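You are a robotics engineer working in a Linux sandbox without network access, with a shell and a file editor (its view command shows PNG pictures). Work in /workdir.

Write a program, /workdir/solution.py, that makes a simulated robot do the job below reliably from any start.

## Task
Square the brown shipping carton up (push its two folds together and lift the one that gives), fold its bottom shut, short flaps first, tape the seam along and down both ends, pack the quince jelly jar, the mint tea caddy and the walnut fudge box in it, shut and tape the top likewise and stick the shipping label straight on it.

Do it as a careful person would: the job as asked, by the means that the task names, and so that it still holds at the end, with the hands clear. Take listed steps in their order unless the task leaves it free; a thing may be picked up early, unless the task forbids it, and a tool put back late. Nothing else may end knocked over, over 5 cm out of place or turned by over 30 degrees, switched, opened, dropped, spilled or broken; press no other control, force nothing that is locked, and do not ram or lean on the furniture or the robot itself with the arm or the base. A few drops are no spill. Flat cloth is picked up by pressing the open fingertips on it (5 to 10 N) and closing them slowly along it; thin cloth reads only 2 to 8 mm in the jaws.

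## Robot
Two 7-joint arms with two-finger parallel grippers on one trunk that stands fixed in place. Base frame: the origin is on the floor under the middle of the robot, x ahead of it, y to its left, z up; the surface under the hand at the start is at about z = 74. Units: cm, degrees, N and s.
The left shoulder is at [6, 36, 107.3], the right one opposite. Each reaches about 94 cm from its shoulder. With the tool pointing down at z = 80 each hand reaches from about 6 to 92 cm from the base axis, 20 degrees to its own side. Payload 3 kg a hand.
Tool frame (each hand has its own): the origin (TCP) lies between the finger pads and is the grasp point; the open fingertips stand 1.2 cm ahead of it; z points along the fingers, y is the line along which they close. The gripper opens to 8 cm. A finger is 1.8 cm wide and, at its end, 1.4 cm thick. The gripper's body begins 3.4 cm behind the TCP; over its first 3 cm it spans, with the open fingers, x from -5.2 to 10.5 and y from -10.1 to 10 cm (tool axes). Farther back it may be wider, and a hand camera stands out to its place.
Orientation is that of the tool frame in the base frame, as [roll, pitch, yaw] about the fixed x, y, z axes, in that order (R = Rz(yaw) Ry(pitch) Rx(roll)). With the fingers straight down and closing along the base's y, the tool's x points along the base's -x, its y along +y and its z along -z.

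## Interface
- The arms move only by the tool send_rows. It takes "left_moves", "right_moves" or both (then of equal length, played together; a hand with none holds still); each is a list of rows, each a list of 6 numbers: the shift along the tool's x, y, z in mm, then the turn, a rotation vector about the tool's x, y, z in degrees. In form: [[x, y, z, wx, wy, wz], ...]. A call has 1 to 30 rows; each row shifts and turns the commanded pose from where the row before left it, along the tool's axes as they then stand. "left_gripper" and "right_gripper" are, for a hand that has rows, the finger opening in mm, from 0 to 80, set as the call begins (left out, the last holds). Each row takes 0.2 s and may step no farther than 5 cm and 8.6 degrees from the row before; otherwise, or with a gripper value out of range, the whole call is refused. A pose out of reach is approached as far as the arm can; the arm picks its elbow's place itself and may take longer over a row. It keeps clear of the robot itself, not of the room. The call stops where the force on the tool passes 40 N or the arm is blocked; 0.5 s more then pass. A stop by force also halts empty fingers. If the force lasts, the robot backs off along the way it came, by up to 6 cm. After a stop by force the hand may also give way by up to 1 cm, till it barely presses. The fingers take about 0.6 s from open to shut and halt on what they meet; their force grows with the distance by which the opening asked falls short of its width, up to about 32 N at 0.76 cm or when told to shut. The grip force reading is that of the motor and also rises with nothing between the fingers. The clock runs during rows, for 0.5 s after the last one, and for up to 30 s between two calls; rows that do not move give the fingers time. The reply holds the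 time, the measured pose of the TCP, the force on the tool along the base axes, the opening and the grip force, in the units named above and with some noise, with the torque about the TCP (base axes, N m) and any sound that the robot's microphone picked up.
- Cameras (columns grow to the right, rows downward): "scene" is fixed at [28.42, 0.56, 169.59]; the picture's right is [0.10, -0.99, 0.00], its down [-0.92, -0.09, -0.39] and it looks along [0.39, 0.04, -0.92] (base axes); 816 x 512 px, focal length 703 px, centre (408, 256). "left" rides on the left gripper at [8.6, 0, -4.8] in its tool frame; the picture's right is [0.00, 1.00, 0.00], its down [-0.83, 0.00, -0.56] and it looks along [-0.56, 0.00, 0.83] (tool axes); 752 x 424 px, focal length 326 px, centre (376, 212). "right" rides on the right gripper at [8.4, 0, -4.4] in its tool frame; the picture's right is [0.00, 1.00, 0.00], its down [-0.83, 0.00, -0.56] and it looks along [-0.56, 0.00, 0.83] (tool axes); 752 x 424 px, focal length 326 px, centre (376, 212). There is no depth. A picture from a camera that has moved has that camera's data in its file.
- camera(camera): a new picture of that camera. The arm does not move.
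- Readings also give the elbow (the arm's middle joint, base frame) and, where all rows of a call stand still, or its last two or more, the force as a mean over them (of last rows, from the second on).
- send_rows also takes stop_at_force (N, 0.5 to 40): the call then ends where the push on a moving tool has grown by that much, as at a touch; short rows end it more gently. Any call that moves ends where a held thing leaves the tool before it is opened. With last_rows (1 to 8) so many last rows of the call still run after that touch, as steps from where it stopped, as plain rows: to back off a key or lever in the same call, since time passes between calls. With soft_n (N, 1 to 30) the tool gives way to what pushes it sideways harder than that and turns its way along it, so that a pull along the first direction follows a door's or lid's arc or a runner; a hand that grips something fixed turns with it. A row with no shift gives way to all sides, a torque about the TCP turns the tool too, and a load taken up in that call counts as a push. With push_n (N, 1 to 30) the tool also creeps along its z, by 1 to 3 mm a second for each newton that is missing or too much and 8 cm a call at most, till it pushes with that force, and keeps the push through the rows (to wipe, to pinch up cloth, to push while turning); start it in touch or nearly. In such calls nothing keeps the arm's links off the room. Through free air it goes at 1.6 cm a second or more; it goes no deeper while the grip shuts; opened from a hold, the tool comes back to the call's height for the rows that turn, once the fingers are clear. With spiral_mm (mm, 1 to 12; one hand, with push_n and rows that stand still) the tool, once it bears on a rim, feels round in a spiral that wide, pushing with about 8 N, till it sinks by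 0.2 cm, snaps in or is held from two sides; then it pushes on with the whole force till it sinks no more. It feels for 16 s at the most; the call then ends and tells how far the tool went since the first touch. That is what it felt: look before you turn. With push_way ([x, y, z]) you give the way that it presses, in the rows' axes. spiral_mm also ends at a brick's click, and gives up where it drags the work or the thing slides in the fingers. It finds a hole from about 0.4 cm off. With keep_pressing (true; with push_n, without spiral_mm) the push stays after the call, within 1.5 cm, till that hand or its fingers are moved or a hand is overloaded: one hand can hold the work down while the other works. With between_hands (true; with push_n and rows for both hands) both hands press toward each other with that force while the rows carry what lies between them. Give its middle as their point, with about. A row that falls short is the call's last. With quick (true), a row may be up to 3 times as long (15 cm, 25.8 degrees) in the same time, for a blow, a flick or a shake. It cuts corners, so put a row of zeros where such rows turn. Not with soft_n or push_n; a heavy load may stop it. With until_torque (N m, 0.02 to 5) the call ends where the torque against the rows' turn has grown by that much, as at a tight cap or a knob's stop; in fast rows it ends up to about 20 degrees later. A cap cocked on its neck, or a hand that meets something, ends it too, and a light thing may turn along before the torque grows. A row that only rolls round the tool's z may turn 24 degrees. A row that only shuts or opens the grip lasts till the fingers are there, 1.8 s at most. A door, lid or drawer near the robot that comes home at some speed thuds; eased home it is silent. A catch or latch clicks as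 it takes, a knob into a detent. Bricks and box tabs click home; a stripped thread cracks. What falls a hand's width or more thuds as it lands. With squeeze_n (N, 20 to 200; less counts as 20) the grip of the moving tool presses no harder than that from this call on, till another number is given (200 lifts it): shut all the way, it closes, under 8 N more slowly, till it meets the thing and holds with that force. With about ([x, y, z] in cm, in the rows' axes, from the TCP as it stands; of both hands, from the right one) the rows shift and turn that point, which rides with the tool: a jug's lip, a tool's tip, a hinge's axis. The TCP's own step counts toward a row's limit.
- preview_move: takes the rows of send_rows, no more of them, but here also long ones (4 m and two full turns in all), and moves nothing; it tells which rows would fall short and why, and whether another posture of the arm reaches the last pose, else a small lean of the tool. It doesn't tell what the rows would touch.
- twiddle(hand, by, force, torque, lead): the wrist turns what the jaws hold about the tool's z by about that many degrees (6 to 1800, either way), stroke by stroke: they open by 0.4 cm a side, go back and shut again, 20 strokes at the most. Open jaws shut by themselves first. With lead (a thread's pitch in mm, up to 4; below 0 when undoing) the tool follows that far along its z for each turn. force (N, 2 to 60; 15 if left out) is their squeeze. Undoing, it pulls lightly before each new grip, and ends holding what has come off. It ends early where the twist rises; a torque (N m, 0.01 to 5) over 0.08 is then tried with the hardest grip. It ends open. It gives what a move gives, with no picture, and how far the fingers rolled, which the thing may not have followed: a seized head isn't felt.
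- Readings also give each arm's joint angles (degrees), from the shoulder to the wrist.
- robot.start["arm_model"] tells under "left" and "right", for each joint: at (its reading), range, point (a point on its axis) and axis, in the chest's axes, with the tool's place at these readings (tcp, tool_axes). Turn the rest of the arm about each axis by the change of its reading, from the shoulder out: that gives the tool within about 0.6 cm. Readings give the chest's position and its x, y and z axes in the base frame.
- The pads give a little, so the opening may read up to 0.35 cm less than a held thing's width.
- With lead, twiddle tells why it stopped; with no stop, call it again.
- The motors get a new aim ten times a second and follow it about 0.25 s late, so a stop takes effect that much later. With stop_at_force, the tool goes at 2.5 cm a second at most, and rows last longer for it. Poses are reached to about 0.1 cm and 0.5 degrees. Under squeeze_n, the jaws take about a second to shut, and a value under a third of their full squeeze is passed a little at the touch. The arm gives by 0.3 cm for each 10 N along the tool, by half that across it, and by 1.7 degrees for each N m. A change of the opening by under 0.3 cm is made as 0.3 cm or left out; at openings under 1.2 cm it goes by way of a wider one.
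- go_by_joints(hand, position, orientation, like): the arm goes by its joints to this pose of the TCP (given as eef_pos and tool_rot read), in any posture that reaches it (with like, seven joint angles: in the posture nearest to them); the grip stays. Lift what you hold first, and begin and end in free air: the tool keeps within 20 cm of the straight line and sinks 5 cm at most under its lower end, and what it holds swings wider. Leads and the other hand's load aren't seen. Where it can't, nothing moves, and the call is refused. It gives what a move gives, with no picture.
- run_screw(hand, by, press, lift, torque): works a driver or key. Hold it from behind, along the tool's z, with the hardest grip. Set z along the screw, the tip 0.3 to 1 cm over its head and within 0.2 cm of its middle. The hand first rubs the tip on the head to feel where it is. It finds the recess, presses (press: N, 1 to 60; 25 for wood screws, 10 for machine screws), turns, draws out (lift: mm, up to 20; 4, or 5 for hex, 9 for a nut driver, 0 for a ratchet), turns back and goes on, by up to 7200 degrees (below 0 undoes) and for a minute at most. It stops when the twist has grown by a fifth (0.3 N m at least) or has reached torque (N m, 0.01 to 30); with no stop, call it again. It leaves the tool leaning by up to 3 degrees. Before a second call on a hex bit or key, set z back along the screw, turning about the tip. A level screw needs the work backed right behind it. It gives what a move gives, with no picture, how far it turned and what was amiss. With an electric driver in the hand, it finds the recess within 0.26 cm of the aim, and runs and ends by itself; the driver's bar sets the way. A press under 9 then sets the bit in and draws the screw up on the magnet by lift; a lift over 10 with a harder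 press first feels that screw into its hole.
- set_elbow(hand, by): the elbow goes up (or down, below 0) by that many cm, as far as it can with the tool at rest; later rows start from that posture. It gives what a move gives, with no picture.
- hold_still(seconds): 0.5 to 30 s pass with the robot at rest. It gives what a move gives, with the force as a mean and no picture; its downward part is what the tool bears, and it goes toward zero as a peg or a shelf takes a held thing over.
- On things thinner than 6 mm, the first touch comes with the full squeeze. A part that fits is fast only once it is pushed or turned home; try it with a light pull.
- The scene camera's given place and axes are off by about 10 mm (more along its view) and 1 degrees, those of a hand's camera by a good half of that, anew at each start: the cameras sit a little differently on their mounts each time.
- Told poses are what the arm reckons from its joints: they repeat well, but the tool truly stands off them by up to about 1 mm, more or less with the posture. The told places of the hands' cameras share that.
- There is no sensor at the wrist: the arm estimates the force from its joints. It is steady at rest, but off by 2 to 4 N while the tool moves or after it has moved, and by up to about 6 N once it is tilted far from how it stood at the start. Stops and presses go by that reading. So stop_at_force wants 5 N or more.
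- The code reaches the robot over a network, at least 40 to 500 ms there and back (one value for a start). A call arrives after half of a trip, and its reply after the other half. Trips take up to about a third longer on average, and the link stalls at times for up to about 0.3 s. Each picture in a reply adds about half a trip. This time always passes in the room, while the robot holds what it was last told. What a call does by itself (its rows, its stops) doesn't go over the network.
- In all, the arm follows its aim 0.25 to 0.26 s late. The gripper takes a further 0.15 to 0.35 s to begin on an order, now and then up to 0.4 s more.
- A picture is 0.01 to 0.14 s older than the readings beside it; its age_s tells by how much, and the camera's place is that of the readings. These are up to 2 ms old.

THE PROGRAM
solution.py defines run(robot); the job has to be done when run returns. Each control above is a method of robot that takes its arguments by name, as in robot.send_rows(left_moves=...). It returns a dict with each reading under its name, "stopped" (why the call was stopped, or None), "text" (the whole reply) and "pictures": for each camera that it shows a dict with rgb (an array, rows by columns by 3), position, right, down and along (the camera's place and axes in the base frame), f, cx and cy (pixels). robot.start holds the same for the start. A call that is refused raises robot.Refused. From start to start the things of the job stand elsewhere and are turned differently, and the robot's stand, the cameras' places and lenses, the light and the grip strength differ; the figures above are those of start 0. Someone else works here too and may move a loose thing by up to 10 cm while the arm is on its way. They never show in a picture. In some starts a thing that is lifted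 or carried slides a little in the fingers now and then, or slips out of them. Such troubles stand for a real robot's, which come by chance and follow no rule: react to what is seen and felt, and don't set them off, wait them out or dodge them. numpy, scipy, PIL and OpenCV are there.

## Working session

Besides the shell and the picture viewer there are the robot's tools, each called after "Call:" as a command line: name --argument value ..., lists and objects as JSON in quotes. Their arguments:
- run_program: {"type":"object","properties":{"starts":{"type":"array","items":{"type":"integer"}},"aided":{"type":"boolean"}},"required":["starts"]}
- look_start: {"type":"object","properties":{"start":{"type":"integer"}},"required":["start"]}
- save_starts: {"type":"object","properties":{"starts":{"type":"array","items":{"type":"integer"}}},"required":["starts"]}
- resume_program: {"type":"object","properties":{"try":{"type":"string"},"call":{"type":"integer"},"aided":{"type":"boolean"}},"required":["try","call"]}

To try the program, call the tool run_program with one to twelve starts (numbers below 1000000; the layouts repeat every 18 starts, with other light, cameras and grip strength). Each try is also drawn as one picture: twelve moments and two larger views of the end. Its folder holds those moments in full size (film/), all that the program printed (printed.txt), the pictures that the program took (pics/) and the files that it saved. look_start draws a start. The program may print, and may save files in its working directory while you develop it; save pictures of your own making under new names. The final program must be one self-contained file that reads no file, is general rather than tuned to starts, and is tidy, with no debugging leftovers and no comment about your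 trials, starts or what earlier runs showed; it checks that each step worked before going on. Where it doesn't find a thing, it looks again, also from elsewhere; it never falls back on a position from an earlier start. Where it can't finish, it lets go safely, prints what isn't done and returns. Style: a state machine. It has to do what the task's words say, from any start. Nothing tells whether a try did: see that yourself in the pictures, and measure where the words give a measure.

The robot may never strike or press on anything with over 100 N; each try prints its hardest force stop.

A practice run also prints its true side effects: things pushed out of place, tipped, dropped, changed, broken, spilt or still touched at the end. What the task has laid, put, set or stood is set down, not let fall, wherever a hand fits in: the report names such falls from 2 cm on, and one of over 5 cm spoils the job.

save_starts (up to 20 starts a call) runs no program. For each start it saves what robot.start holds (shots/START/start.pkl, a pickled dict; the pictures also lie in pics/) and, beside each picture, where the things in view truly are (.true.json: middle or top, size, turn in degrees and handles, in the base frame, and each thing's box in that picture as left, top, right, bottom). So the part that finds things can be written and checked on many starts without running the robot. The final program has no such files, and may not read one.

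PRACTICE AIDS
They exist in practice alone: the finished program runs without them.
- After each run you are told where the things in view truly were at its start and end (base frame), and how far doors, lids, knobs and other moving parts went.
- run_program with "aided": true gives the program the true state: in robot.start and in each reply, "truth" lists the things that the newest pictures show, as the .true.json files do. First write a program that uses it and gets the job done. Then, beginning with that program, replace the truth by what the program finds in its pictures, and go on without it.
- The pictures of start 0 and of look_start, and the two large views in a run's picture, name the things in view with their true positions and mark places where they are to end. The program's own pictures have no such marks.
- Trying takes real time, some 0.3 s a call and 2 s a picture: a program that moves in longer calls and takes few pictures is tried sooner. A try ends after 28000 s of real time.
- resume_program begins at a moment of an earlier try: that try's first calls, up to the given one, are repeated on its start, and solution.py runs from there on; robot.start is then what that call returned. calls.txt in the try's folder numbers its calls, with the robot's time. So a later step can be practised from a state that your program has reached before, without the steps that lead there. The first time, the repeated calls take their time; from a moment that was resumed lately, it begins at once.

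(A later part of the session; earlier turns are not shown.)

Call:
resume_program --try "072_start48" --call 96

```text
start 48: the program ran to its end; ended at 442 s after 67 calls; force stops 0; side effects: none; picture: runs/077_start48/film.png
truly, at the start (base frame, cm): brown shipping carton middle [64.2, 1.5, 74.2], turned -90.0 degrees; quince jelly jar middle [54.6, 23.6, 78.7], turned -88.0 degrees; brown shipping carton inside top [59.7, 1.5, 81.8], turned -90.0 degrees; mint tea caddy middle [64.1, 23.9, 78.9], turned -88.0 degrees; walnut fudge box middle [73.6, 24.3, 77.2], turned -88.0 degrees; shipping label middle [72.0, -34.3, 82.7], turned -94.0 degrees; brown shipping carton back bottom flap middle [55.3, -13.5, 75.1], turned to 0.0 degrees (shut 90.0, open 0.0); gift board middle [64.1, 24.0, 74.6], turned -88.0 degrees; brown shipping carton back wall middle [64.2, -13.5, 75.1], turned to 178.0 degrees (shut 90.0, open 0.0); brown shipping carton left bottom flap middle [55.7, 5.0, 74.8], turned to 0.0 degrees (shut 90.0, open 0.0); brown shipping carton front bottom flap middle [55.3, 1.5, 74.2], turned to 0.0 degrees (shut 90.0, open 0.0); brown shipping carton left wall middle [64.2, 5.0, 74.8], turned to 2.0 degrees (shut 90.0, open 0.0); brown shipping carton back top flap middle [73.1, -13.5, 75.1], turned to 0.0 degrees (shut 90.0, open 0.0); label feeder middle [74.6, -34.5, 78.9], turned -94.0 degrees; mailing board middle [64.5, -40.9, 74.6], turned -94.0 degrees; brown shipping carton left top flap middle [72.7, 5.0, 74.8], turned to 0.0 degrees (shut 90.0, open 0.0)
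truly, at the end (base frame, cm): brown shipping carton middle [60.0, 1.6, 86.6], turned -180.0 degrees; quince jelly jar middle [54.6, 23.6, 78.7], turned -88.0 degrees; brown shipping carton inside top [60.0, -6.1, 91.1], turned -180.0 degrees; mint tea caddy middle [64.1, 23.9, 78.9], turned -88.0 degrees; walnut fudge box middle [73.6, 24.3, 77.2], turned -88.0 degrees; shipping label middle [72.0, -34.3, 82.7], turned -94.0 degrees; brown shipping carton back bottom flap middle [59.3, -10.0, 91.7], turned to 90.3 degrees (shut 90.0, open 0.0); brown shipping carton back wall middle [59.4, -13.8, 86.6], turned to 92.6 degrees (shut 90.0, open 0.0); brown shipping carton right bottom flap middle [52.3, -6.3, 91.2], turned to 91.3 degrees (shut 90.0, open 0.0); brown shipping carton right wall middle [48.5, -6.2, 86.6], turned to 87.4 degrees (shut 90.0, open 0.0); brown shipping carton left bottom flap middle [67.0, -5.9, 91.1], turned to 92.7 degrees (shut 90.0, open 0.0); brown shipping carton front bottom flap middle [60.0, -2.3, 91.7], turned to 90.4 degrees (shut 90.0, open 0.0); red tape gun middle [63.7, -46.5, 78.1], turned -2.0 degrees; mailing board middle [64.5, -40.9, 74.6], turned -94.0 degrees; label feeder middle [74.6, -34.5, 78.9], turned -94.0 degrees; brown shipping carton back top flap middle [59.4, -13.7, 77.8], turned to 1.3 degrees (shut 90.0, open 0.0)
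truly, parts that move: brown shipping carton back bottom flap turns from 90 (shut) to 0 (open) degrees: 0 at the start, -1.4 to 90.3 on the way, 90.3 at the end; brown shipping carton back wall turns from 90 (shut) to 0 (open) degrees: 178 at the start, 45 to 178 on the way, 92.6 at the end; brown shipping carton left bottom flap turns from 90 (shut) to 0 (open) degrees: 0 at the start, -1.6 to 153 on the way, 92.7 at the end; brown shipping carton front bottom flap turns from 90 (shut) to 0 (open) degrees: 0 at the start, -2.1 to 90.4 on the way, 90.4 at the end; brown shipping carton left wall turns from 90 (shut) to 0 (open) degrees: 2 at the start, 2 to 135 on the way, 87.4 at the end; brown shipping carton back top flap turns from 90 (shut) to 0 (open) degrees: 0 at the start, 0 to 1.9 on the way, 1.3 at the end; brown shipping carton left top flap turns from 90 (shut) to 0 (open) degrees: 0 at the start, 0 to 0 on the way, 0 at the end; brown shipping carton front top flap turns from 90 (shut) to 0 (open) degrees: 0 at the start, -0.5 to 1.2 on the way, 0.1 at the end
sag None #106
! return_gun #152 stopped in row 5 (right hand): the held thing left the tool; the commanded pose is now the
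Not done: packing the gifts, shutting the top, taping the top, sticking the label on. Last trouble: stopped in row 5 (right hand): the held thing left the tool; the commanded pose is now the measured one.
```

```bash
cd /workdir && sed 's/ q[-0-9,]* e-*[0-9]*//g' runs/077_start48/trace.txt | cut -c1-130
```

```text
 #1 277s _resume:1699  L 51.1,9.1,115.7 F1,2,1 w7.96/0 R 51.1,-21.4,115.7 F0,0,-1 w7.98/0 
== take_gun 0 after call 97
 #98 280s take_gun:1254  L 51.9,34.0,113.0 F2,0,-0 w7.96/0 
 #99 283s look:949  R 59.2,-47.6,94.1 F0,-2,-0 w7.98/0 
   > gun 62.5,-46.1,74.0 y-2.2 sh0.85 col0.16
 #101 285s take_gun:1256  R 59.4,-47.8,85.2 F1,0,0 w4.98/0 
 #102 288s take_gun:1257  R 59.5,-47.8,78.2 F1,-0,0 w4.98/0 
 #103 291s take_gun:1259  R 59.5,-47.8,78.3 F2,0,1 w2.21/22 
 #104 292s take_gun:1264  R 59.3,-47.8,92.2 F3,-1,-5 w2.21/22 
== align_gun 0 after call 104
 #105 297s align_gun:1270  R 62.0,-20.0,116.9 F2,0,-4 w2.21/22 
   > sag None False
 #107 301s align_gun:1277  L 63.1,-6.9,109.3 F4,2,0 w1.00/0 
 #108 308s align_gun:1278  L 63.0,-15.7,109.3 F2,6,1 w1.00/0 
 #109 309s align_gun:1278  L 63.0,-15.7,109.3 F2,6,1 w1.00/0 
 #110 311s align_gun:1279  L 63.0,-6.7,109.2 F3,2,0 w1.00/0 
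   > sag -2.110390915110081 False
 #112 315s align_gun:1281  L 52.0,34.2,112.9 F2,1,1 w8.00/0 
== tape 0 after call 112
 #113 318s look:949  L 51.1,9.0,115.9 F1,2,-0 w8.00/0 
   > carton ST 59.7,-6.1 y0.8 s88 90,48,90,51/0,0,0,0 sh0.80 t0
 #115 321s tape:1295  L 51.7,-6.1,104.2 F1,3,0 w8.00/0 
 #116 325s tape:1296  L 51.8,-6.2,95.5 F2,3,6 w8.00/0 
 #117 327s tape:1297  L 51.7,-6.2,94.7 F1,2,8 w3.98/0 
 #118 329s tape:1298  L 51.8,-6.2,93.4 F1,4,15 w3.89/0 
 #119 332s tape_far_end:1318  R 80.4,-5.5,111.9 F2,1,-4 w2.21/22 
 #120 334s tape_far_end:1319  R 80.4,-5.3,103.5 F1,-1,-4 w2.21/22 
 #121 337s tape_far_end:1321  R 77.8,-5.5,103.6 F7,-2,-4 w2.23/22 rip 
 #122 340s tape_far_end:1321  R 77.7,-5.5,105.4 F4,-0,-4 w2.23/22 
 #123 341s tape_far_end:1324  R 79.0,-5.4,105.4 F1,-0,-4 w2.21/22 
 #124 343s tape_far_end:1325  R 77.1,-5.5,105.5 F6,-1,-4 w2.29/22 rip 
 #125 345s tape_far_end:1321  R 77.6,-5.5,107.3 F2,0,-4 w2.28/22 
 #126 347s tape_far_end:1324  R 79.1,-5.5,107.4 F1,-0,-4 w2.21/22 
 #127 348s tape_far_end:1325  R 77.2,-5.5,107.5 F5,-0,-5 w2.29/22 rip 
 #128 354s tape_far_end:1326  R 75.0,-5.4,110.8 F2,-1,-3 w2.21/22 
 #129 356s tape_far_end:1329  R 75.0,-5.4,110.2 F1,-1,0 w2.21/22 rip STOP stopped in row 7 (right hand): the force on the tool cha
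 #130 357s tape:1301  L 51.7,-6.3,93.4 F0,4,14 w4.00/0 
 #131 364s tape:1302  R 64.6,-5.6,110.2 F3,0,5 w2.21/22 rip rip rip 
 #132 366s tape:1303  L 49.7,-6.2,96.8 F2,2,-0 w4.00/0 
 #133 369s tape:1304  L 52.1,34.0,113.0 F1,1,0 w8.00/0 
 #134 376s tape:1305  R 54.0,-5.8,110.2 F2,-2,4 w2.21/22 rip rip rip 
 #135 377s tape_near_end:1337  R 54.0,-5.8,111.1 F2,-0,-4 w2.21/22 
 #136 384s tape_near_end:1338  R 37.7,-6.0,107.8 F1,-2,-4 w2.21/22 
 #137 386s tape_near_end:1338  R 34.2,-6.0,104.9 F2,1,-4 w2.21/22 
 #138 389s tape_near_end:1339  L 65.1,-6.1,100.7 F2,4,1 w6.00/0 
 #139 391s tape_near_end:1340  L 65.2,-6.0,93.8 F2,1,2 w6.00/0 
 #140 393s tape_near_end:1341  L 65.2,-6.1,93.2 F-0,4,13 w6.00/0 
 #141 395s tape_near_end:1342  R 31.7,-6.1,102.3 F2,-1,-4 w2.21/22 
 #142 398s tape_near_end:1344  R 30.6,-6.1,98.2 F1,-0,-3 w2.21/22 
 #143 401s tape_near_end:1346  R 31.2,-6.1,98.2 F-4,0,-4 w2.23/22 rip 
 #144 404s tape_near_end:1347  R 31.9,-6.1,95.4 F-7,1,-3 w2.35/22 rip rip 
 #145 405s tape_near_end:1348  R 30.1,-6.2,95.3 F0,-0,-3 w2.35/22 
 #146 407s tape_near_end:1351  L 65.1,-6.0,101.3 F0,3,-0 w6.00/0 
 #147 410s tape_near_end:1352  L 52.0,34.0,113.0 F2,-1,1 w8.00/0 
 #148 413s tape_near_end:1353  R 44.9,-6.0,118.0 F1,0,-5 w2.21/22 snap 
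== return_gun 0 after call 148
 #149 415s return_gun:1359  R 61.9,-20.1,117.5 F2,1,-4 w2.21/22 
 #150 419s return_gun:1362  R 58.5,-47.9,92.7 F-0,1,-4 w2.21/22 
 #151 420s return_gun:1363  R 58.8,-47.8,82.8 F2,-0,-1 w2.21/22 
 #152 422s return_gun:1364  R 58.8,-47.8,81.2 F2,-0,-0 w0.00/17 STOP stopped in row 5 (right hand): the held thing left the tool; 
!! SETBACK return_gun stopped in row 5 (right hand): the held thing left the tool; the commanded pose is now the measured one
== recover 0 after call 152
 #153 424s recover:1491  L 52.0,33.9,112.9 F3,0,2 w8.00/0 R 58.8,-47.8,81.2 F0,0,-0 w0.00/17 
 #154 426s recover:1498  L 52.0,33.9,112.9 F2,0,2 w8.00/0 
 #155 427s recover:1501  L 52.0,33.9,114.5 F2,2,-1 w8.00/0 
 #156 429s recover:1498  R 58.8,-47.8,81.2 F0,0,-0 w3.00/0 
 #157 434s recover:1501  R 58.7,-47.7,109.9 F1,-1,-1 w3.00/0 
 #158 436s recover:1502  L 52.0,34.0,113.0 F1,2,2 w8.00/0 R 52.0,-33.9,113.0 F2,-3,0 w8.00/0 
== check_tape 0 after call 158
 #159 438s look:949  L 51.1,9.2,115.7 F1,1,-1 w8.00/0 R 51.1,-21.5,115.8 F1,-1,-1 w8.00/0 
   > carton ST 59.7,-6.1 y-0.2 s88 90,90,90,90/0,0,0,0 sh0.77 t1
   > tape True
 #162 442s let_go:1515  L 52.0,34.1,113.1 F0,0,0 w8.00/0 R 52.1,-34.0,113.0 F0,-0,-1 w8.00/0 
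```

View /workdir/runs/077_start48/film.png

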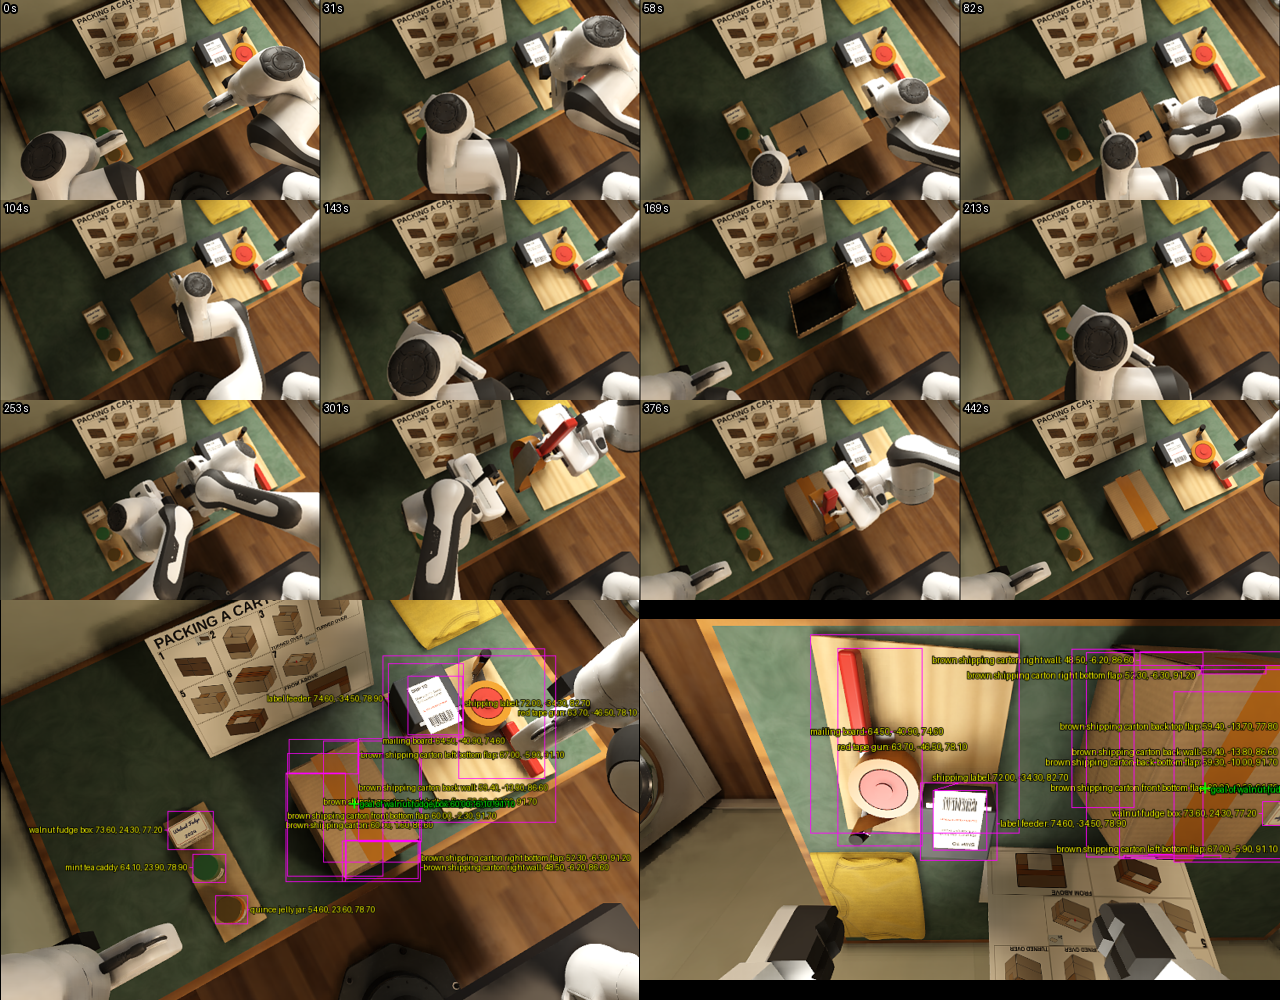

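```bash
cd /workdir && export OMP_NUM_THREADS=1 && python3 build.py shadow
```

```text
shadow 1693 lines
```

Call:
run_program --starts '[53,54,55,56,57,58,59,60,61,62,63,64]'

```text
start 53: the program ran to its end; ended at 1090 s after 376 calls; force stops 0; side effects: none; picture: runs/078_start53/film.png
truly, at the start (base frame, cm): brown shipping carton middle [74.2, 16.5, 74.2], turned -90.0 degrees; quince jelly jar middle [80.4, 35.1, 78.7], turned 79.0 degrees; brown shipping carton inside top [69.7, 16.5, 81.8], turned -90.0 degrees; mint tea caddy middle [71.1, 37.0, 78.9], turned 79.0 degrees; walnut fudge box middle [61.8, 38.8, 77.2], turned 79.0 degrees; shipping label middle [81.3, -18.5, 82.7], turned -92.0 degrees; gift board middle [71.1, 37.0, 74.6], turned 79.0 degrees; brown shipping carton left bottom flap middle [65.7, 20.0, 74.8], turned to 0.0 degrees (shut 90.0, open 0.0); brown shipping carton right bottom flap middle [65.7, -2.0, 74.4], turned to -0.0 degrees (shut 90.0, open 0.0); brown shipping carton back bottom flap middle [65.3, 1.5, 75.1], turned to 0.0 degrees (shut 90.0, open 0.0); brown shipping carton front bottom flap middle [65.3, 16.5, 74.2], turned to 0.0 degrees (shut 90.0, open 0.0); brown shipping carton left wall middle [74.2, 20.0, 74.8], turned to 2.0 degrees (shut 90.0, open 0.0); red tape gun middle [72.3, -30.5, 78.1], turned -2.0 degrees; mailing board middle [74.0, -25.4, 74.6], turned -92.0 degrees; brown shipping carton back wall middle [74.2, 1.5, 75.1], turned to 178.0 degrees (shut 90.0, open 0.0); label feeder middle [83.9, -18.6, 78.9], turned -92.0 degrees
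truly, at the end (base frame, cm): brown shipping carton middle [67.0, 1.9, 79.2], turned 160.0 degrees; shipping label middle [68.3, 5.8, 84.5], turned -110.0 degrees; brown shipping carton right top flap middle [62.7, 11.8, 83.9], turned to 90.0 degrees (shut 90.0, open 0.0); brown shipping carton back top flap middle [70.7, 12.8, 84.3], turned to 90.3 degrees (shut 90.0, open 0.0); brown shipping carton right wall middle [59.1, 13.0, 79.2], turned to 88.6 degrees (shut 90.0, open 0.0); red tape gun middle [71.5, -30.8, 78.1], turned -2.0 degrees; gift board middle [71.1, 37.0, 74.6], turned 79.0 degrees; brown shipping carton back wall middle [72.1, 16.4, 79.2], turned to 91.4 degrees (shut 90.0, open 0.0); brown shipping carton front top flap middle [68.4, 5.5, 84.3], turned to 90.3 degrees (shut 90.0, open 0.0)
truly, parts that move: brown shipping carton left bottom flap turns from 90 (shut) to 0 (open) degrees: 0 at the start, -0.7 to 149.4 on the way, 89.7 at the end; brown shipping carton right bottom flap turns from 90 (shut) to 0 (open) degrees: -0 at the start, -0 to 154.8 on the way, 89.7 at the end; brown shipping carton back bottom flap turns from 90 (shut) to 0 (open) degrees: 0 at the start, -1.5 to 90.4 on the way, 90 at the end; brown shipping carton front bottom flap turns from 90 (shut) to 0 (open) degrees: 0 at the start, -1.9 to 90.4 on the way, 90 at the end; brown shipping carton left wall turns from 90 (shut) to 0 (open) degrees: 2 at the start, 2 to 135 on the way, 88.6 at the end; brown shipping carton back wall turns from 90 (shut) to 0 (open) degrees: 178 at the start, 45 to 178 on the way, 91.4 at the end; brown shipping carton left top flap turns from 90 (shut) to 0 (open) degrees: 0 at the start, -1.4 to 152.6 on the way, 92.4 at the end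; brown shipping carton front top flap turns from 90 (shut) to 0 (open) degrees: 0 at the start, -120.4 to 90.3 on the way, 90.3 at the end
label -0.1,-3.7 0.4
The carton is packed, taped and labelled.

start 54: the program ran to its end; ended at 1225 s after 439 calls; force stops 0; side effects: none; picture: runs/078_start54/film.png
truly, at the start (base frame, cm): brown shipping carton middle [64.2, 11.5, 74.2], turned -90.0 degrees; quince jelly jar middle [81.8, 33.3, 78.7], turned 83.0 degrees; brown shipping carton inside top [59.7, 11.5, 81.8], turned -90.0 degrees; mint tea caddy middle [72.4, 34.5, 78.9], turned 83.0 degrees; walnut fudge box middle [62.9, 35.7, 77.2], turned 83.0 degrees; shipping label middle [70.7, -21.8, 82.7], turned -86.0 degrees; brown shipping carton back bottom flap middle [55.3, -3.5, 75.1], turned to 0.0 degrees (shut 90.0, open 0.0); brown shipping carton left bottom flap middle [55.7, 15.0, 74.8], turned to 0.0 degrees (shut 90.0, open 0.0); brown shipping carton front bottom flap middle [55.3, 11.5, 74.2], turned to 0.0 degrees (shut 90.0, open 0.0); brown shipping carton left wall middle [64.2, 15.0, 74.8], turned to 2.0 degrees (shut 90.0, open 0.0); brown shipping carton back wall middle [64.2, -3.5, 75.1], turned to 178.0 degrees (shut 90.0, open 0.0); gift board middle [72.4, 34.5, 74.6], turned 83.0 degrees; brown shipping carton left top flap middle [72.7, 15.0, 74.8], turned to 0.0 degrees (shut 90.0, open 0.0)
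truly, at the end (base frame, cm): brown shipping carton middle [59.7, -3.3, 79.2], turned 180.0 degrees; shipping label middle [59.7, 0.5, 84.5], turned -90.0 degrees; red tape gun middle [63.7, -34.9, 78.1], turned 5.0 degrees; brown shipping carton back top flap middle [59.4, 8.2, 84.3], turned to 90.3 degrees (shut 90.0, open 0.0); mailing board middle [64.4, -29.5, 74.6], turned -86.0 degrees; brown shipping carton back wall middle [59.4, 12.0, 79.2], turned to 91.3 degrees (shut 90.0, open 0.0); brown shipping carton right top flap middle [52.2, 4.5, 83.9], turned to 90.0 degrees (shut 90.0, open 0.0); label feeder middle [73.4, -21.6, 78.9], turned -86.0 degrees; gift board middle [72.4, 34.5, 74.6], turned 83.0 degrees; brown shipping carton left top flap middle [66.9, 4.2, 83.9], turned to 90.4 degrees (shut 90.0, open 0.0); brown shipping carton front top flap middle [59.7, 0.5, 84.3], turned to 90.3 degrees (shut 90.0, open 0.0)
truly, parts that move: brown shipping carton back bottom flap turns from 90 (shut) to 0 (open) degrees: 0 at the start, -1.4 to 90.4 on the way, 90 at the end; brown shipping carton left bottom flap turns from 90 (shut) to 0 (open) degrees: 0 at the start, -1.4 to 153.8 on the way, 90.2 at the end; brown shipping carton front bottom flap turns from 90 (shut) to 0 (open) degrees: 0 at the start, -2 to 90.4 on the way, 90 at the end; brown shipping carton left wall turns from 90 (shut) to 0 (open) degrees: 2 at the start, 2 to 135 on the way, 88.7 at the end; brown shipping carton back wall turns from 90 (shut) to 0 (open) degrees: 178 at the start, 45 to 178 on the way, 91.3 at the end; brown shipping carton left top flap turns from 90 (shut) to 0 (open) degrees: 0 at the start, -0.5 to 149.4 on the way, 90.4 at the end; brown shipping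 carton right bottom flap turns from 90 (shut) to 0 (open) degrees: -0 at the start, -0 to 155.5 on the way, 89.8 at the end; brown shipping carton right wall turns from 90 (shut) to 0 (open) degrees: 2 at the start, 2 to 135 on the way, 88.7 at the end
sag None #102
sag -55.7 #327
! align_gun #327 the gun does not sit straight in the fingers
sag None #354
label 0.1,-3.8 -0.0
The carton is packed, taped and labelled.

start 55: the program ran to its end; ended at 989 s after 387 calls; force stops 0; side effects: none; picture: runs/078_start55/film.png
truly, at the start (base frame, cm): brown shipping carton middle [69.2, 1.5, 74.2], turned -90.0 degrees; quince jelly jar middle [58.8, 23.1, 78.7], turned -93.0 degrees; brown shipping carton inside top [64.7, 1.5, 81.8], turned -90.0 degrees; mint tea caddy middle [68.3, 22.7, 78.9], turned -93.0 degrees; walnut fudge box middle [77.8, 22.2, 77.2], turned -93.0 degrees; shipping label middle [79.1, -33.8, 82.7], turned -95.0 degrees; brown shipping carton back bottom flap middle [60.3, -13.5, 75.1], turned to 0.0 degrees (shut 90.0, open 0.0); brown shipping carton back wall middle [69.2, -13.5, 75.1], turned to 178.0 degrees (shut 90.0, open 0.0); brown shipping carton back top flap middle [78.1, -13.5, 75.1], turned to 0.0 degrees (shut 90.0, open 0.0); brown shipping carton front bottom flap middle [60.3, 1.5, 74.2], turned to 0.0 degrees (shut 90.0, open 0.0); label feeder middle [81.7, -34.0, 78.9], turned -95.0 degrees; mailing board middle [71.5, -40.3, 74.6], turned -95.0 degrees; brown shipping carton left bottom flap middle [60.7, 5.0, 74.8], turned to 0.0 degrees (shut 90.0, open 0.0); red tape gun middle [69.6, -45.3, 78.1], turned -5.0 degrees; brown shipping carton left wall middle [69.2, 5.0, 74.8],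 turned to 2.0 degrees (shut 90.0, open 0.0); brown shipping carton front top flap middle [78.1, 1.5, 74.2], turned to 0.0 degrees (shut 90.0, open 0.0)
truly, at the end (base frame, cm): brown shipping carton middle [63.3, -13.1, 79.2], turned 174.0 degrees; shipping label middle [63.7, -9.4, 84.5], turned -95.0 degrees; brown shipping carton front top flap middle [63.7, -9.3, 84.3], turned to 90.3 degrees (shut 90.0, open 0.0); brown shipping carton right top flap middle [56.6, -4.6, 83.9], turned to 90.0 degrees (shut 90.0, open 0.0); red tape gun middle [69.1, -45.4, 78.1], turned -5.0 degrees; gift board middle [68.3, 22.7, 74.6], turned -93.0 degrees; mailing board middle [71.6, -40.2, 74.6], turned -95.0 degrees; brown shipping carton left top flap middle [71.3, -6.3, 83.8], turned to 91.5 degrees (shut 90.0, open 0.0); brown shipping carton back top flap middle [64.2, -1.6, 84.3], turned to 90.3 degrees (shut 90.0, open 0.0)
truly, parts that move: brown shipping carton back bottom flap turns from 90 (shut) to 0 (open) degrees: 0 at the start, -1.4 to 90.4 on the way, 90 at the end; brown shipping carton back wall turns from 90 (shut) to 0 (open) degrees: 178 at the start, 45 to 178 on the way, 91.4 at the end; brown shipping carton back top flap turns from 90 (shut) to 0 (open) degrees: 0 at the start, -120.3 to 90.3 on the way, 90.3 at the end; brown shipping carton front bottom flap turns from 90 (shut) to 0 (open) degrees: 0 at the start, -2.1 to 90.4 on the way, 90 at the end; brown shipping carton left bottom flap turns from 90 (shut) to 0 (open) degrees: 0 at the start, -1.4 to 151.4 on the way, 89.7 at the end; brown shipping carton left wall turns from 90 (shut) to 0 (open) degrees: 2 at the start, 2 to 135 on the way, 88.6 at the end; brown shipping carton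 front top flap turns from 90 (shut) to 0 (open) degrees: 0 at the start, -120.3 to 90.3 on the way, 90.3 at the end; brown shipping carton right bottom flap turns from 90 (shut) to 0 (open) degrees: -0 at the start, -0 to 156 on the way, 89.8 at the end
! take_label #350 a motion was refused (it found no way there; nothing moved)
label 0.2,-3.8 0.6
The carton is packed, taped and labelled.

start 56: the program ran to its end; ended at 1160 s after 384 calls; force stops 0; side effects: none; picture: runs/078_start56/film.png
truly, at the start (base frame, cm): brown shipping carton middle [69.2, 1.5, 74.2], turned -90.0 degrees; quince jelly jar middle [80.8, 21.1, 78.7], turned 69.0 degrees; brown shipping carton inside top [64.7, 1.5, 81.8], turned -90.0 degrees; mint tea caddy middle [71.9, 24.6, 78.9], turned 69.0 degrees; walnut fudge box middle [63.1, 28.0, 77.2], turned 69.0 degrees; shipping label middle [79.1, -34.9, 82.7], turned -98.0 degrees; brown shipping carton back bottom flap middle [60.3, -13.5, 75.1], turned to 0.0 degrees (shut 90.0, open 0.0); brown shipping carton right bottom flap middle [60.7, -17.0, 74.4], turned to -0.0 degrees (shut 90.0, open 0.0); brown shipping carton back wall middle [69.2, -13.5, 75.1], turned to 178.0 degrees (shut 90.0, open 0.0); brown shipping carton front bottom flap middle [60.3, 1.5, 74.2], turned to 0.0 degrees (shut 90.0, open 0.0); brown shipping carton left bottom flap middle [60.7, 5.0, 74.8], turned to 0.0 degrees (shut 90.0, open 0.0); brown shipping carton back top flap middle [78.1, -13.5, 75.1], turned to 0.0 degrees (shut 90.0, open 0.0); brown shipping carton left wall middle [69.2, 5.0, 74.8], turned to 2.0 degrees (shut 90.0, open 0.0); brown shipping carton front top flap middle [78.1, 1.5, 74.2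], turned to 0.0 degrees (shut 90.0, open 0.0); label feeder middle [81.7, -35.3, 78.9], turned -98.0 degrees; brown shipping carton left top flap middle [77.7, 5.0, 74.8], turned to 0.0 degrees (shut 90.0, open 0.0)
truly, at the end (base frame, cm): brown shipping carton middle [63.9, -13.4, 79.2], turned 174.0 degrees; shipping label middle [64.4, -9.5, 84.5], turned -96.0 degrees; brown shipping carton front top flap middle [64.3, -9.6, 84.3], turned to 90.3 degrees (shut 90.0, open 0.0); brown shipping carton right top flap middle [57.2, -4.9, 83.9], turned to 90.0 degrees (shut 90.0, open 0.0); red tape gun middle [68.9, -46.3, 78.1], turned -8.0 degrees; mailing board middle [71.3, -41.0, 74.6], turned -98.0 degrees; gift board middle [71.9, 24.6, 74.6], turned 69.0 degrees; brown shipping carton left top flap middle [71.8, -6.6, 83.9], turned to 90.0 degrees (shut 90.0, open 0.0); brown shipping carton right wall middle [53.4, -4.6, 79.2], turned to 88.6 degrees (shut 90.0, open 0.0); brown shipping carton back top flap middle [64.7, -1.9, 84.3], turned to 90.3 degrees (shut 90.0, open 0.0)
truly, parts that move: brown shipping carton back bottom flap turns from 90 (shut) to 0 (open) degrees: 0 at the start, -1.4 to 90.3 on the way, 90 at the end; brown shipping carton right bottom flap turns from 90 (shut) to 0 (open) degrees: -0 at the start, -0 to 153.4 on the way, 89.7 at the end; brown shipping carton back wall turns from 90 (shut) to 0 (open) degrees: 178 at the start, 45 to 178 on the way, 91.4 at the end; brown shipping carton front bottom flap turns from 90 (shut) to 0 (open) degrees: 0 at the start, -2 to 90.3 on the way, 90 at the end; brown shipping carton left bottom flap turns from 90 (shut) to 0 (open) degrees: 0 at the start, -0.7 to 147.5 on the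 way, 89.7 at the end; brown shipping carton back top flap turns from 90 (shut) to 0 (open) degrees: 0 at the start, -120.3 to 90.3 on the way, 90.3 at the end; brown shipping carton left wall turns from 90 (shut) to 0 (open) degrees: 2 at the start, 2 to 135 on the way, 88.6 at the end; brown shipping carton front top flap turns from 90 (shut) to 0 (open) degrees: 0 at the start, -120.3 to 90.3 on the way, 90.3 at the end
label 0.2,-3.8 0.2
The carton is packed, taped and labelled.

start 57: the program ran to its end; ended at 1072 s after 385 calls; force stops 0; side effects: none; picture: runs/078_start57/film.png
truly, at the start (base frame, cm): brown shipping carton middle [64.2, 6.5, 74.2], turned -90.0 degrees; quince jelly jar middle [54.6, 26.0, 78.7], turned -83.0 degrees; brown shipping carton inside top [59.7, 6.5, 81.8], turned -90.0 degrees; mint tea caddy middle [64.0, 27.2, 78.9], turned -83.0 degrees; walnut fudge box middle [73.5, 28.5, 77.2], turned -83.0 degrees; shipping label middle [73.0, -29.9, 82.7], turned -100.0 degrees; gift board middle [64.0, 27.2, 74.6], turned -83.0 degrees; brown shipping carton left bottom flap middle [55.7, 10.0, 74.8], turned to 0.0 degrees (shut 90.0, open 0.0); brown shipping carton left wall middle [64.2, 10.0, 74.8], turned to 2.0 degrees (shut 90.0, open 0.0); brown shipping carton back bottom flap middle [55.3, -8.5, 75.1], turned to 0.0 degrees (shut 90.0, open 0.0); brown shipping carton front bottom flap middle [55.3, 6.5, 74.2], turned to 0.0 degrees (shut 90.0, open 0.0); brown shipping carton left top flap middle [72.7, 10.0, 74.8], turned to 0.0 degrees (shut 90.0, open 0.0); brown shipping carton back wall middle [64.2, -8.5, 75.1], turned to 178.0 degrees (shut 90.0, open 0.0); brown shipping carton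 front top flap middle [73.1, 6.5, 74.2], turned to 0.0 degrees (shut 90.0, open 0.0); label feeder middle [75.5, -30.3, 78.9], turned -100.0 degrees; brown shipping carton back top flap middle [73.1, -8.5, 75.1], turned to 0.0 degrees (shut 90.0, open 0.0)
truly, at the end (base frame, cm): brown shipping carton middle [60.2, -8.3, 79.2], turned 179.0 degrees; shipping label middle [59.8, -4.6, 84.5], turned -91.0 degrees; red tape gun middle [62.0, -40.5, 78.1], turned -10.0 degrees; mailing board middle [64.9, -35.8, 74.6], turned -100.0 degrees; gift board middle [64.0, 27.3, 74.6], turned -83.0 degrees; label feeder middle [75.5, -30.3, 78.9], turned -100.0 degrees; brown shipping carton front top flap middle [60.3, -4.5, 84.3], turned to 90.3 degrees (shut 90.0, open 0.0); brown shipping carton back top flap middle [60.0, 3.2, 84.3], turned to 90.3 degrees (shut 90.0, open 0.0); brown shipping carton back wall middle [60.1, 7.0, 79.2], turned to 91.5 degrees (shut 90.0, open 0.0); brown shipping carton right top flap middle [52.8, -0.5, 83.9], turned to 90.0 degrees (shut 90.0, open 0.0)
truly, parts that move: brown shipping carton left bottom flap turns from 90 (shut) to 0 (open) degrees: 0 at the start, -1.5 to 150.4 on the way, 89.7 at the end; brown shipping carton left wall turns from 90 (shut) to 0 (open) degrees: 2 at the start, 2 to 135 on the way, 88.5 at the end; brown shipping carton back bottom flap turns from 90 (shut) to 0 (open) degrees: 0 at the start, -1.4 to 90.4 on the way, 90 at the end; brown shipping carton front bottom flap turns from 90 (shut) to 0 (open) degrees: 0 at the start, -2.1 to 90.4 on the way, 90 at the end; brown shipping carton left top flap turns from 90 (shut) to 0 (open) degrees: 0 at the start, -0.8 to 149.2 on the way, 90.1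 at the end; brown shipping carton back wall turns from 90 (shut) to 0 (open) degrees: 178 at the start, 45 to 178 on the way, 91.5 at the end; brown shipping carton front top flap turns from 90 (shut) to 0 (open) degrees: 0 at the start, -119.4 to 90.3 on the way, 90.3 at the end; brown shipping carton back top flap turns from 90 (shut) to 0 (open) degrees: 0 at the start, -119.8 to 90.3 on the way, 90.3 at the end
label -0.3,-3.9 -0.4
The carton is packed, taped and labelled.

start 58: the program ran to its end; ended at 1029 s after 389 calls; force stops 0; side effects: none; picture: runs/078_start58/film.png
truly, at the start (base frame, cm): brown shipping carton middle [64.2, 11.5, 74.2], turned -90.0 degrees; quince jelly jar middle [54.5, 29.8, 78.7], turned -80.0 degrees; brown shipping carton inside top [59.7, 11.5, 81.8], turned -90.0 degrees; mint tea caddy middle [63.9, 31.3, 78.9], turned -80.0 degrees; walnut fudge box middle [73.2, 32.9, 77.2], turned -80.0 degrees; shipping label middle [73.3, -22.8, 82.7], turned -86.0 degrees; brown shipping carton back bottom flap middle [55.3, -3.5, 75.1], turned to 0.0 degrees (shut 90.0, open 0.0); brown shipping carton back wall middle [64.2, -3.5, 75.1], turned to 178.0 degrees (shut 90.0, open 0.0); brown shipping carton back top flap middle [73.1, -3.5, 75.1], turned to 0.0 degrees (shut 90.0, open 0.0); label feeder middle [75.9, -22.6, 78.9], turned -86.0 degrees; gift board middle [63.9, 31.3, 74.6], turned -80.0 degrees; mailing board middle [66.9, -30.5, 74.6], turned -86.0 degrees; brown shipping carton front bottom flap middle [55.3, 11.5, 74.2], turned to 0.0 degrees (shut 90.0, open 0.0); red tape gun middle [65.8, -35.7, 78.1], turned 4.0 degrees; brown shipping carton left bottom flap middle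 [55.7, 15.0, 74.8], turned to 0.0 degrees (shut 90.0, open 0.0); brown shipping carton left wall middle [64.2, 15.0, 74.8], turned to 2.0 degrees (shut 90.0, open 0.0)
truly, at the end (base frame, cm): brown shipping carton middle [59.9, -3.2, 79.2], turned 180.0 degrees; shipping label middle [59.6, 1.0, 84.5], turned -90.0 degrees; red tape gun middle [65.6, -35.9, 78.1], turned 5.0 degrees; brown shipping carton back top flap middle [59.6, 8.3, 84.3], turned to 90.3 degrees (shut 90.0, open 0.0); gift board middle [63.8, 31.3, 74.6], turned -80.0 degrees; brown shipping carton back wall middle [59.6, 12.2, 79.2], turned to 91.5 degrees (shut 90.0, open 0.0); mailing board middle [66.9, -30.5, 74.6], turned -86.0 degrees; brown shipping carton right top flap middle [52.4, 4.6, 83.9], turned to 90.0 degrees (shut 90.0, open 0.0); label feeder middle [75.9, -22.6, 78.9], turned -86.0 degrees; brown shipping carton left top flap middle [67.1, 4.4, 83.9], turned to 90.0 degrees (shut 90.0, open 0.0); brown shipping carton front top flap middle [59.9, 0.6, 84.3], turned to 90.3 degrees (shut 90.0, open 0.0); brown shipping carton right wall middle [48.6, 4.5, 79.2], turned to 88.5 degrees (shut 90.0, open 0.0)
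truly, parts that move: brown shipping carton back bottom flap turns from 90 (shut) to 0 (open) degrees: 0 at the start, -1.4 to 90.4 on the way, 90 at the end; brown shipping carton back wall turns from 90 (shut) to 0 (open) degrees: 178 at the start, 45 to 178 on the way, 91.5 at the end; brown shipping carton back top flap turns from 90 (shut) to 0 (open) degrees: 0 at the start, -120.1 to 90.3 on the way, 90.3 at the end; brown shipping carton front bottom flap turns from 90 (shut) to 0 (open) degrees: 0 at the start, -2.1 to 90.3 on the way, 90 at the end; brown shipping carton left bottom flap turns from 90 (shut) to 0 (open) degrees: 0 at the start, -0.5 to 150.8 on the way, 89.7 at the end; brown shipping carton left wall turns from 90 (shut) to 0 (open) degrees: 2 at the start, 2 to 135 on the way, 88.5 at the end; brown shipping carton right bottom flap turns from 90 (shut) to 0 (open) degrees: -0 at the start, -0 to 154.6 on the way, 89.8 at the end; brown shipping carton right wall turns from 90 (shut) to 0 (open) degrees: 2 at the start, 2 to 135 on the way, 88.5 at the end
label -0.1,-3.6 0.3
The carton is packed, taped and labelled.

start 59: the program ran to its end; ended at 1091 s after 394 calls; force stops 0; side effects: none; picture: runs/078_start59/film.png
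truly, at the start (base frame, cm): brown shipping carton middle [69.2, 1.5, 74.2], turned -90.0 degrees; quince jelly jar middle [61.9, 22.7, 78.7], turned -83.0 degrees; brown shipping carton inside top [64.7, 1.5, 81.8], turned -90.0 degrees; mint tea caddy middle [71.3, 23.9, 78.9], turned -83.0 degrees; walnut fudge box middle [80.7, 25.1, 77.2], turned -83.0 degrees; shipping label middle [76.6, -31.2, 82.7], turned -88.0 degrees; gift board middle [71.3, 23.9, 74.6], turned -83.0 degrees; brown shipping carton back bottom flap middle [60.3, -13.5, 75.1], turned to 0.0 degrees (shut 90.0, open 0.0); brown shipping carton back wall middle [69.2, -13.5, 75.1], turned to 178.0 degrees (shut 90.0, open 0.0); label feeder middle [79.2, -31.1, 78.9], turned -88.0 degrees; brown shipping carton left bottom flap middle [60.7, 5.0, 74.8], turned to 0.0 degrees (shut 90.0, open 0.0); brown shipping carton back top flap middle [78.1, -13.5, 75.1], turned to 0.0 degrees (shut 90.0, open 0.0); red tape gun middle [68.6, -43.8, 78.1], turned 2.0 degrees; brown shipping carton left wall middle [69.2, 5.0, 74.8], turned to 2.0 degrees (shut 90.0, open 0.0); mailing board middle [69.8, -38.6, 74.6], turned -88.0 degrees; brown shipping carton front bottom flap middle [60.3, 1.5, 74.2], turned to 0.0 degrees (shut 90.0, open 0.0)
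truly, at the end (base frame, cm): brown shipping carton middle [63.2, -13.2, 79.2], turned 174.0 degrees; shipping label middle [63.8, -9.1, 84.5], turned -96.0 degrees; brown shipping carton front top flap middle [63.6, -9.4, 84.3], turned to 90.3 degrees (shut 90.0, open 0.0); red tape gun middle [67.8, -44.0, 78.1], turned 2.0 degrees; brown shipping carton right top flap middle [56.5, -4.7, 83.9], turned to 90.0 degrees (shut 90.0, open 0.0); mailing board middle [70.0, -38.6, 74.6], turned -88.0 degrees; label feeder middle [79.3, -31.1, 78.9], turned -88.0 degrees; gift board middle [71.3, 23.9, 74.6], turned -83.0 degrees; brown shipping carton left top flap middle [71.1, -6.3, 83.9], turned to 90.7 degrees (shut 90.0, open 0.0); brown shipping carton back top flap middle [64.0, -1.6, 84.3], turned to 90.3 degrees (shut 90.0, open 0.0); brown shipping carton right wall middle [52.7, -4.4, 79.2], turned to 88.6 degrees (shut 90.0, open 0.0)
truly, parts that move: brown shipping carton back bottom flap turns from 90 (shut) to 0 (open) degrees: 0 at the start, -1.5 to 90.3 on the way, 90 at the end; brown shipping carton back wall turns from 90 (shut) to 0 (open) degrees: 178 at the start, 45 to 178 on the way, 91.4 at the end; brown shipping carton left bottom flap turns from 90 (shut) to 0 (open) degrees: 0 at the start, -2.3 to 149.3 on the way, 89.7 at the end; brown shipping carton back top flap turns from 90 (shut) to 0 (open) degrees: 0 at the start, -120.1 to 90.3 on the way, 90.3 at the end; brown shipping carton left wall turns from 90 (shut) to 0 (open) degrees: 2 at the start, 2 to 135 on the way, 88.6 at the end; brown shipping carton front bottom flap turns from 90 (shut) to 0 (open) degrees: 0 at the start, -2 to 90.3 on the way, 90 at the end; brown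 shipping carton right bottom flap turns from 90 (shut) to 0 (open) degrees: -0 at the start, -0 to 153.4 on the way, 89.7 at the end; brown shipping carton right wall turns from 90 (shut) to 0 (open) degrees: 2 at the start, 2 to 135 on the way, 88.6 at the end
! pick_gift #227 stopped in row 4 (left hand): the held thing left the tool; the commanded pose is now the 
label 0.4,-3.8 -0.0
The carton is packed, taped and labelled.

start 60: the program ran to its end; ended at 1258 s after 471 calls; force stops 0; side effects: none; picture: runs/078_start60/film.png
truly, at the start (base frame, cm): brown shipping carton middle [69.2, 1.5, 74.2], turned -90.0 degrees; quince jelly jar middle [60.0, 26.1, 78.7], turned -101.0 degrees; brown shipping carton inside top [64.7, 1.5, 81.8], turned -90.0 degrees; mint tea caddy middle [69.3, 24.3, 78.9], turned -101.0 degrees; walnut fudge box middle [78.6, 22.5, 77.2], turned -101.0 degrees; shipping label middle [77.7, -34.9, 82.7], turned -90.0 degrees; gift board middle [69.3, 24.3, 74.6], turned -101.0 degrees; brown shipping carton back bottom flap middle [60.3, -13.5, 75.1], turned to 0.0 degrees (shut 90.0, open 0.0); brown shipping carton left bottom flap middle [60.7, 5.0, 74.8], turned to 0.0 degrees (shut 90.0, open 0.0); brown shipping carton back wall middle [69.2, -13.5, 75.1], turned to 178.0 degrees (shut 90.0, open 0.0); brown shipping carton left wall middle [69.2, 5.0, 74.8], turned to 2.0 degrees (shut 90.0, open 0.0); brown shipping carton front bottom flap middle [60.3, 1.5, 74.2], turned to 0.0 degrees (shut 90.0, open 0.0); brown shipping carton back top flap middle [78.1, -13.5, 75.1], turned to 0.0 degrees (shut 90.0, open 0.0); brown shipping carton left top flap middle [77.7, 5.0, 74.8], turned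 to 0.0 degrees (shut 90.0, open 0.0); label feeder middle [80.3, -34.9, 78.9], turned -90.0 degrees; brown shipping carton front top flap middle [78.1, 1.5, 74.2], turned to 0.0 degrees (shut 90.0, open 0.0)
truly, at the end (base frame, cm): brown shipping carton middle [63.7, -13.2, 79.2], turned 173.0 degrees; shipping label middle [64.2, -9.3, 84.5], turned -97.0 degrees; brown shipping carton front top flap middle [64.1, -9.4, 84.3], turned to 90.3 degrees (shut 90.0, open 0.0); brown shipping carton right top flap middle [57.1, -4.6, 83.9], turned to 90.0 degrees (shut 90.0, open 0.0); red tape gun middle [69.3, -47.4, 78.1], turned 0.0 degrees; gift board middle [69.3, 24.3, 74.6], turned -101.0 degrees; mailing board middle [70.7, -42.0, 74.6], turned -90.0 degrees; brown shipping carton left top flap middle [71.7, -6.5, 83.9], turned to 90.0 degrees (shut 90.0, open 0.0); label feeder middle [80.4, -34.9, 78.9], turned -90.0 degrees
truly, parts that move: brown shipping carton back bottom flap turns from 90 (shut) to 0 (open) degrees: 0 at the start, -1.4 to 90.3 on the way, 90 at the end; brown shipping carton left bottom flap turns from 90 (shut) to 0 (open) degrees: 0 at the start, -1.5 to 152.1 on the way, 89.7 at the end; brown shipping carton back wall turns from 90 (shut) to 0 (open) degrees: 178 at the start, 45 to 178 on the way, 91.5 at the end; brown shipping carton left wall turns from 90 (shut) to 0 (open) degrees: 2 at the start, 2 to 135 on the way, 88.5 at the end; brown shipping carton front bottom flap turns from 90 (shut) to 0 (open) degrees: 0 at the start, -2 to 90.4 on the way, 90 at the end; brown shipping carton back top flap turns from 90 (shut) to 0 (open) degrees: 0 at the start, -120.3 to 90.3 on the way, 90.3 at the end; brown shipping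 carton left top flap turns from 90 (shut) to 0 (open) degrees: 0 at the start, -0.6 to 147.1 on the way, 90 at the end; brown shipping carton front top flap turns from 90 (shut) to 0 (open) degrees: 0 at the start, -119.5 to 90.3 on the way, 90.3 at the end
sag None #103
sag None #319
sag None #388
label 0.2,-3.9 0.1
The carton is packed, taped and labelled.

start 61: the program ran to its end; ended at 1154 s after 398 calls; force stops 1, the hardest at 40 N; side effects: none; picture: runs/078_start61/film.png
truly, at the start (base frame, cm): brown shipping carton middle [64.2, -3.5, 74.2], turned -90.0 degrees; quince jelly jar middle [55.7, 24.4, 78.7], turned -115.0 degrees; brown shipping carton inside top [59.7, -3.5, 81.8], turned -90.0 degrees; mint tea caddy middle [64.3, 20.4, 78.9], turned -115.0 degrees; walnut fudge box middle [72.9, 16.4, 77.2], turned -115.0 degrees; shipping label middle [70.2, -37.4, 82.7], turned -84.0 degrees; brown shipping carton back bottom flap middle [55.3, -18.5, 75.1], turned to 0.0 degrees (shut 90.0, open 0.0); brown shipping carton back wall middle [64.2, -18.5, 75.1], turned to 178.0 degrees (shut 90.0, open 0.0); brown shipping carton back top flap middle [73.1, -18.5, 75.1], turned to 0.0 degrees (shut 90.0, open 0.0); brown shipping carton front bottom flap middle [55.3, -3.5, 74.2], turned to 0.0 degrees (shut 90.0, open 0.0); gift board middle [64.3, 20.4, 74.6], turned -115.0 degrees; brown shipping carton left bottom flap middle [55.7, 0.0, 74.8], turned to 0.0 degrees (shut 90.0, open 0.0); brown shipping carton left wall middle [64.2, 0.0, 74.8], turned to 2.0 degrees (shut 90.0, open 0.0); label feeder middle [72.8, -37.1, 78.9], turned -84.0 degrees; brown shipping carton front top flap middle [73.1,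 -3.5, 74.2], turned to 0.0 degrees (shut 90.0, open 0.0); brown shipping carton left top flap middle [72.7, 0.0, 74.8], turned to 0.0 degrees (shut 90.0, open 0.0)
truly, at the end (base frame, cm): brown shipping carton middle [59.9, -18.1, 79.2], turned -180.0 degrees; shipping label middle [59.7, -14.2, 84.5], turned -90.0 degrees; brown shipping carton front top flap middle [59.9, -14.3, 84.3], turned to 90.3 degrees (shut 90.0, open 0.0); brown shipping carton right top flap middle [52.4, -10.4, 83.9], turned to 89.9 degrees (shut 90.0, open 0.0); brown shipping carton left top flap middle [67.1, -10.5, 83.9], turned to 90.1 degrees (shut 90.0, open 0.0); label feeder middle [73.1, -37.1, 78.9], turned -85.0 degrees; brown shipping carton back top flap middle [59.6, -6.6, 84.3], turned to 90.2 degrees (shut 90.0, open 0.0); red tape gun middle [62.6, -50.7, 78.1], turned 5.0 degrees; brown shipping carton right wall middle [48.6, -10.4, 79.2], turned to 88.6 degrees (shut 90.0, open 0.0); mailing board middle [64.2, -45.1, 74.6], turned -85.0 degrees; gift board middle [64.3, 20.4, 74.6], turned -115.0 degrees
truly, parts that move: brown shipping carton back bottom flap turns from 90 (shut) to 0 (open) degrees: 0 at the start, -1.4 to 90.4 on the way, 90 at the end; brown shipping carton back wall turns from 90 (shut) to 0 (open) degrees: 178 at the start, 45 to 178 on the way, 91.4 at the end; brown shipping carton back top flap turns from 90 (shut) to 0 (open) degrees: 0 at the start, -120 to 90.3 on the way, 90.2 at the end; brown shipping carton front bottom flap turns from 90 (shut) to 0 (open) degrees: 0 at the start, -2.1 to 90.3 on the way, 90 at the end; brown shipping carton left bottom flap turns from 90 (shut) to 0 (open) degrees: 0 at the start, -1.4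 to 150.1 on the way, 89.7 at the end; brown shipping carton left wall turns from 90 (shut) to 0 (open) degrees: 2 at the start, 2 to 135 on the way, 88.6 at the end; brown shipping carton front top flap turns from 90 (shut) to 0 (open) degrees: 0 at the start, -120.8 to 90.3 on the way, 90.3 at the end; brown shipping carton left top flap turns from 90 (shut) to 0 (open) degrees: 0 at the start, -1.5 to 149 on the way, 90.1 at the end
! smooth_label #378 stopped in row 21 (right hand): the force on the tool passed its limit at 40 N (the readin
label -0.1,-3.9 0.2
The carton is packed, taped and labelled.

start 62: the program ran to its end; ended at 1099 s after 386 calls; force stops 0; side effects: none; picture: runs/078_start62/film.png
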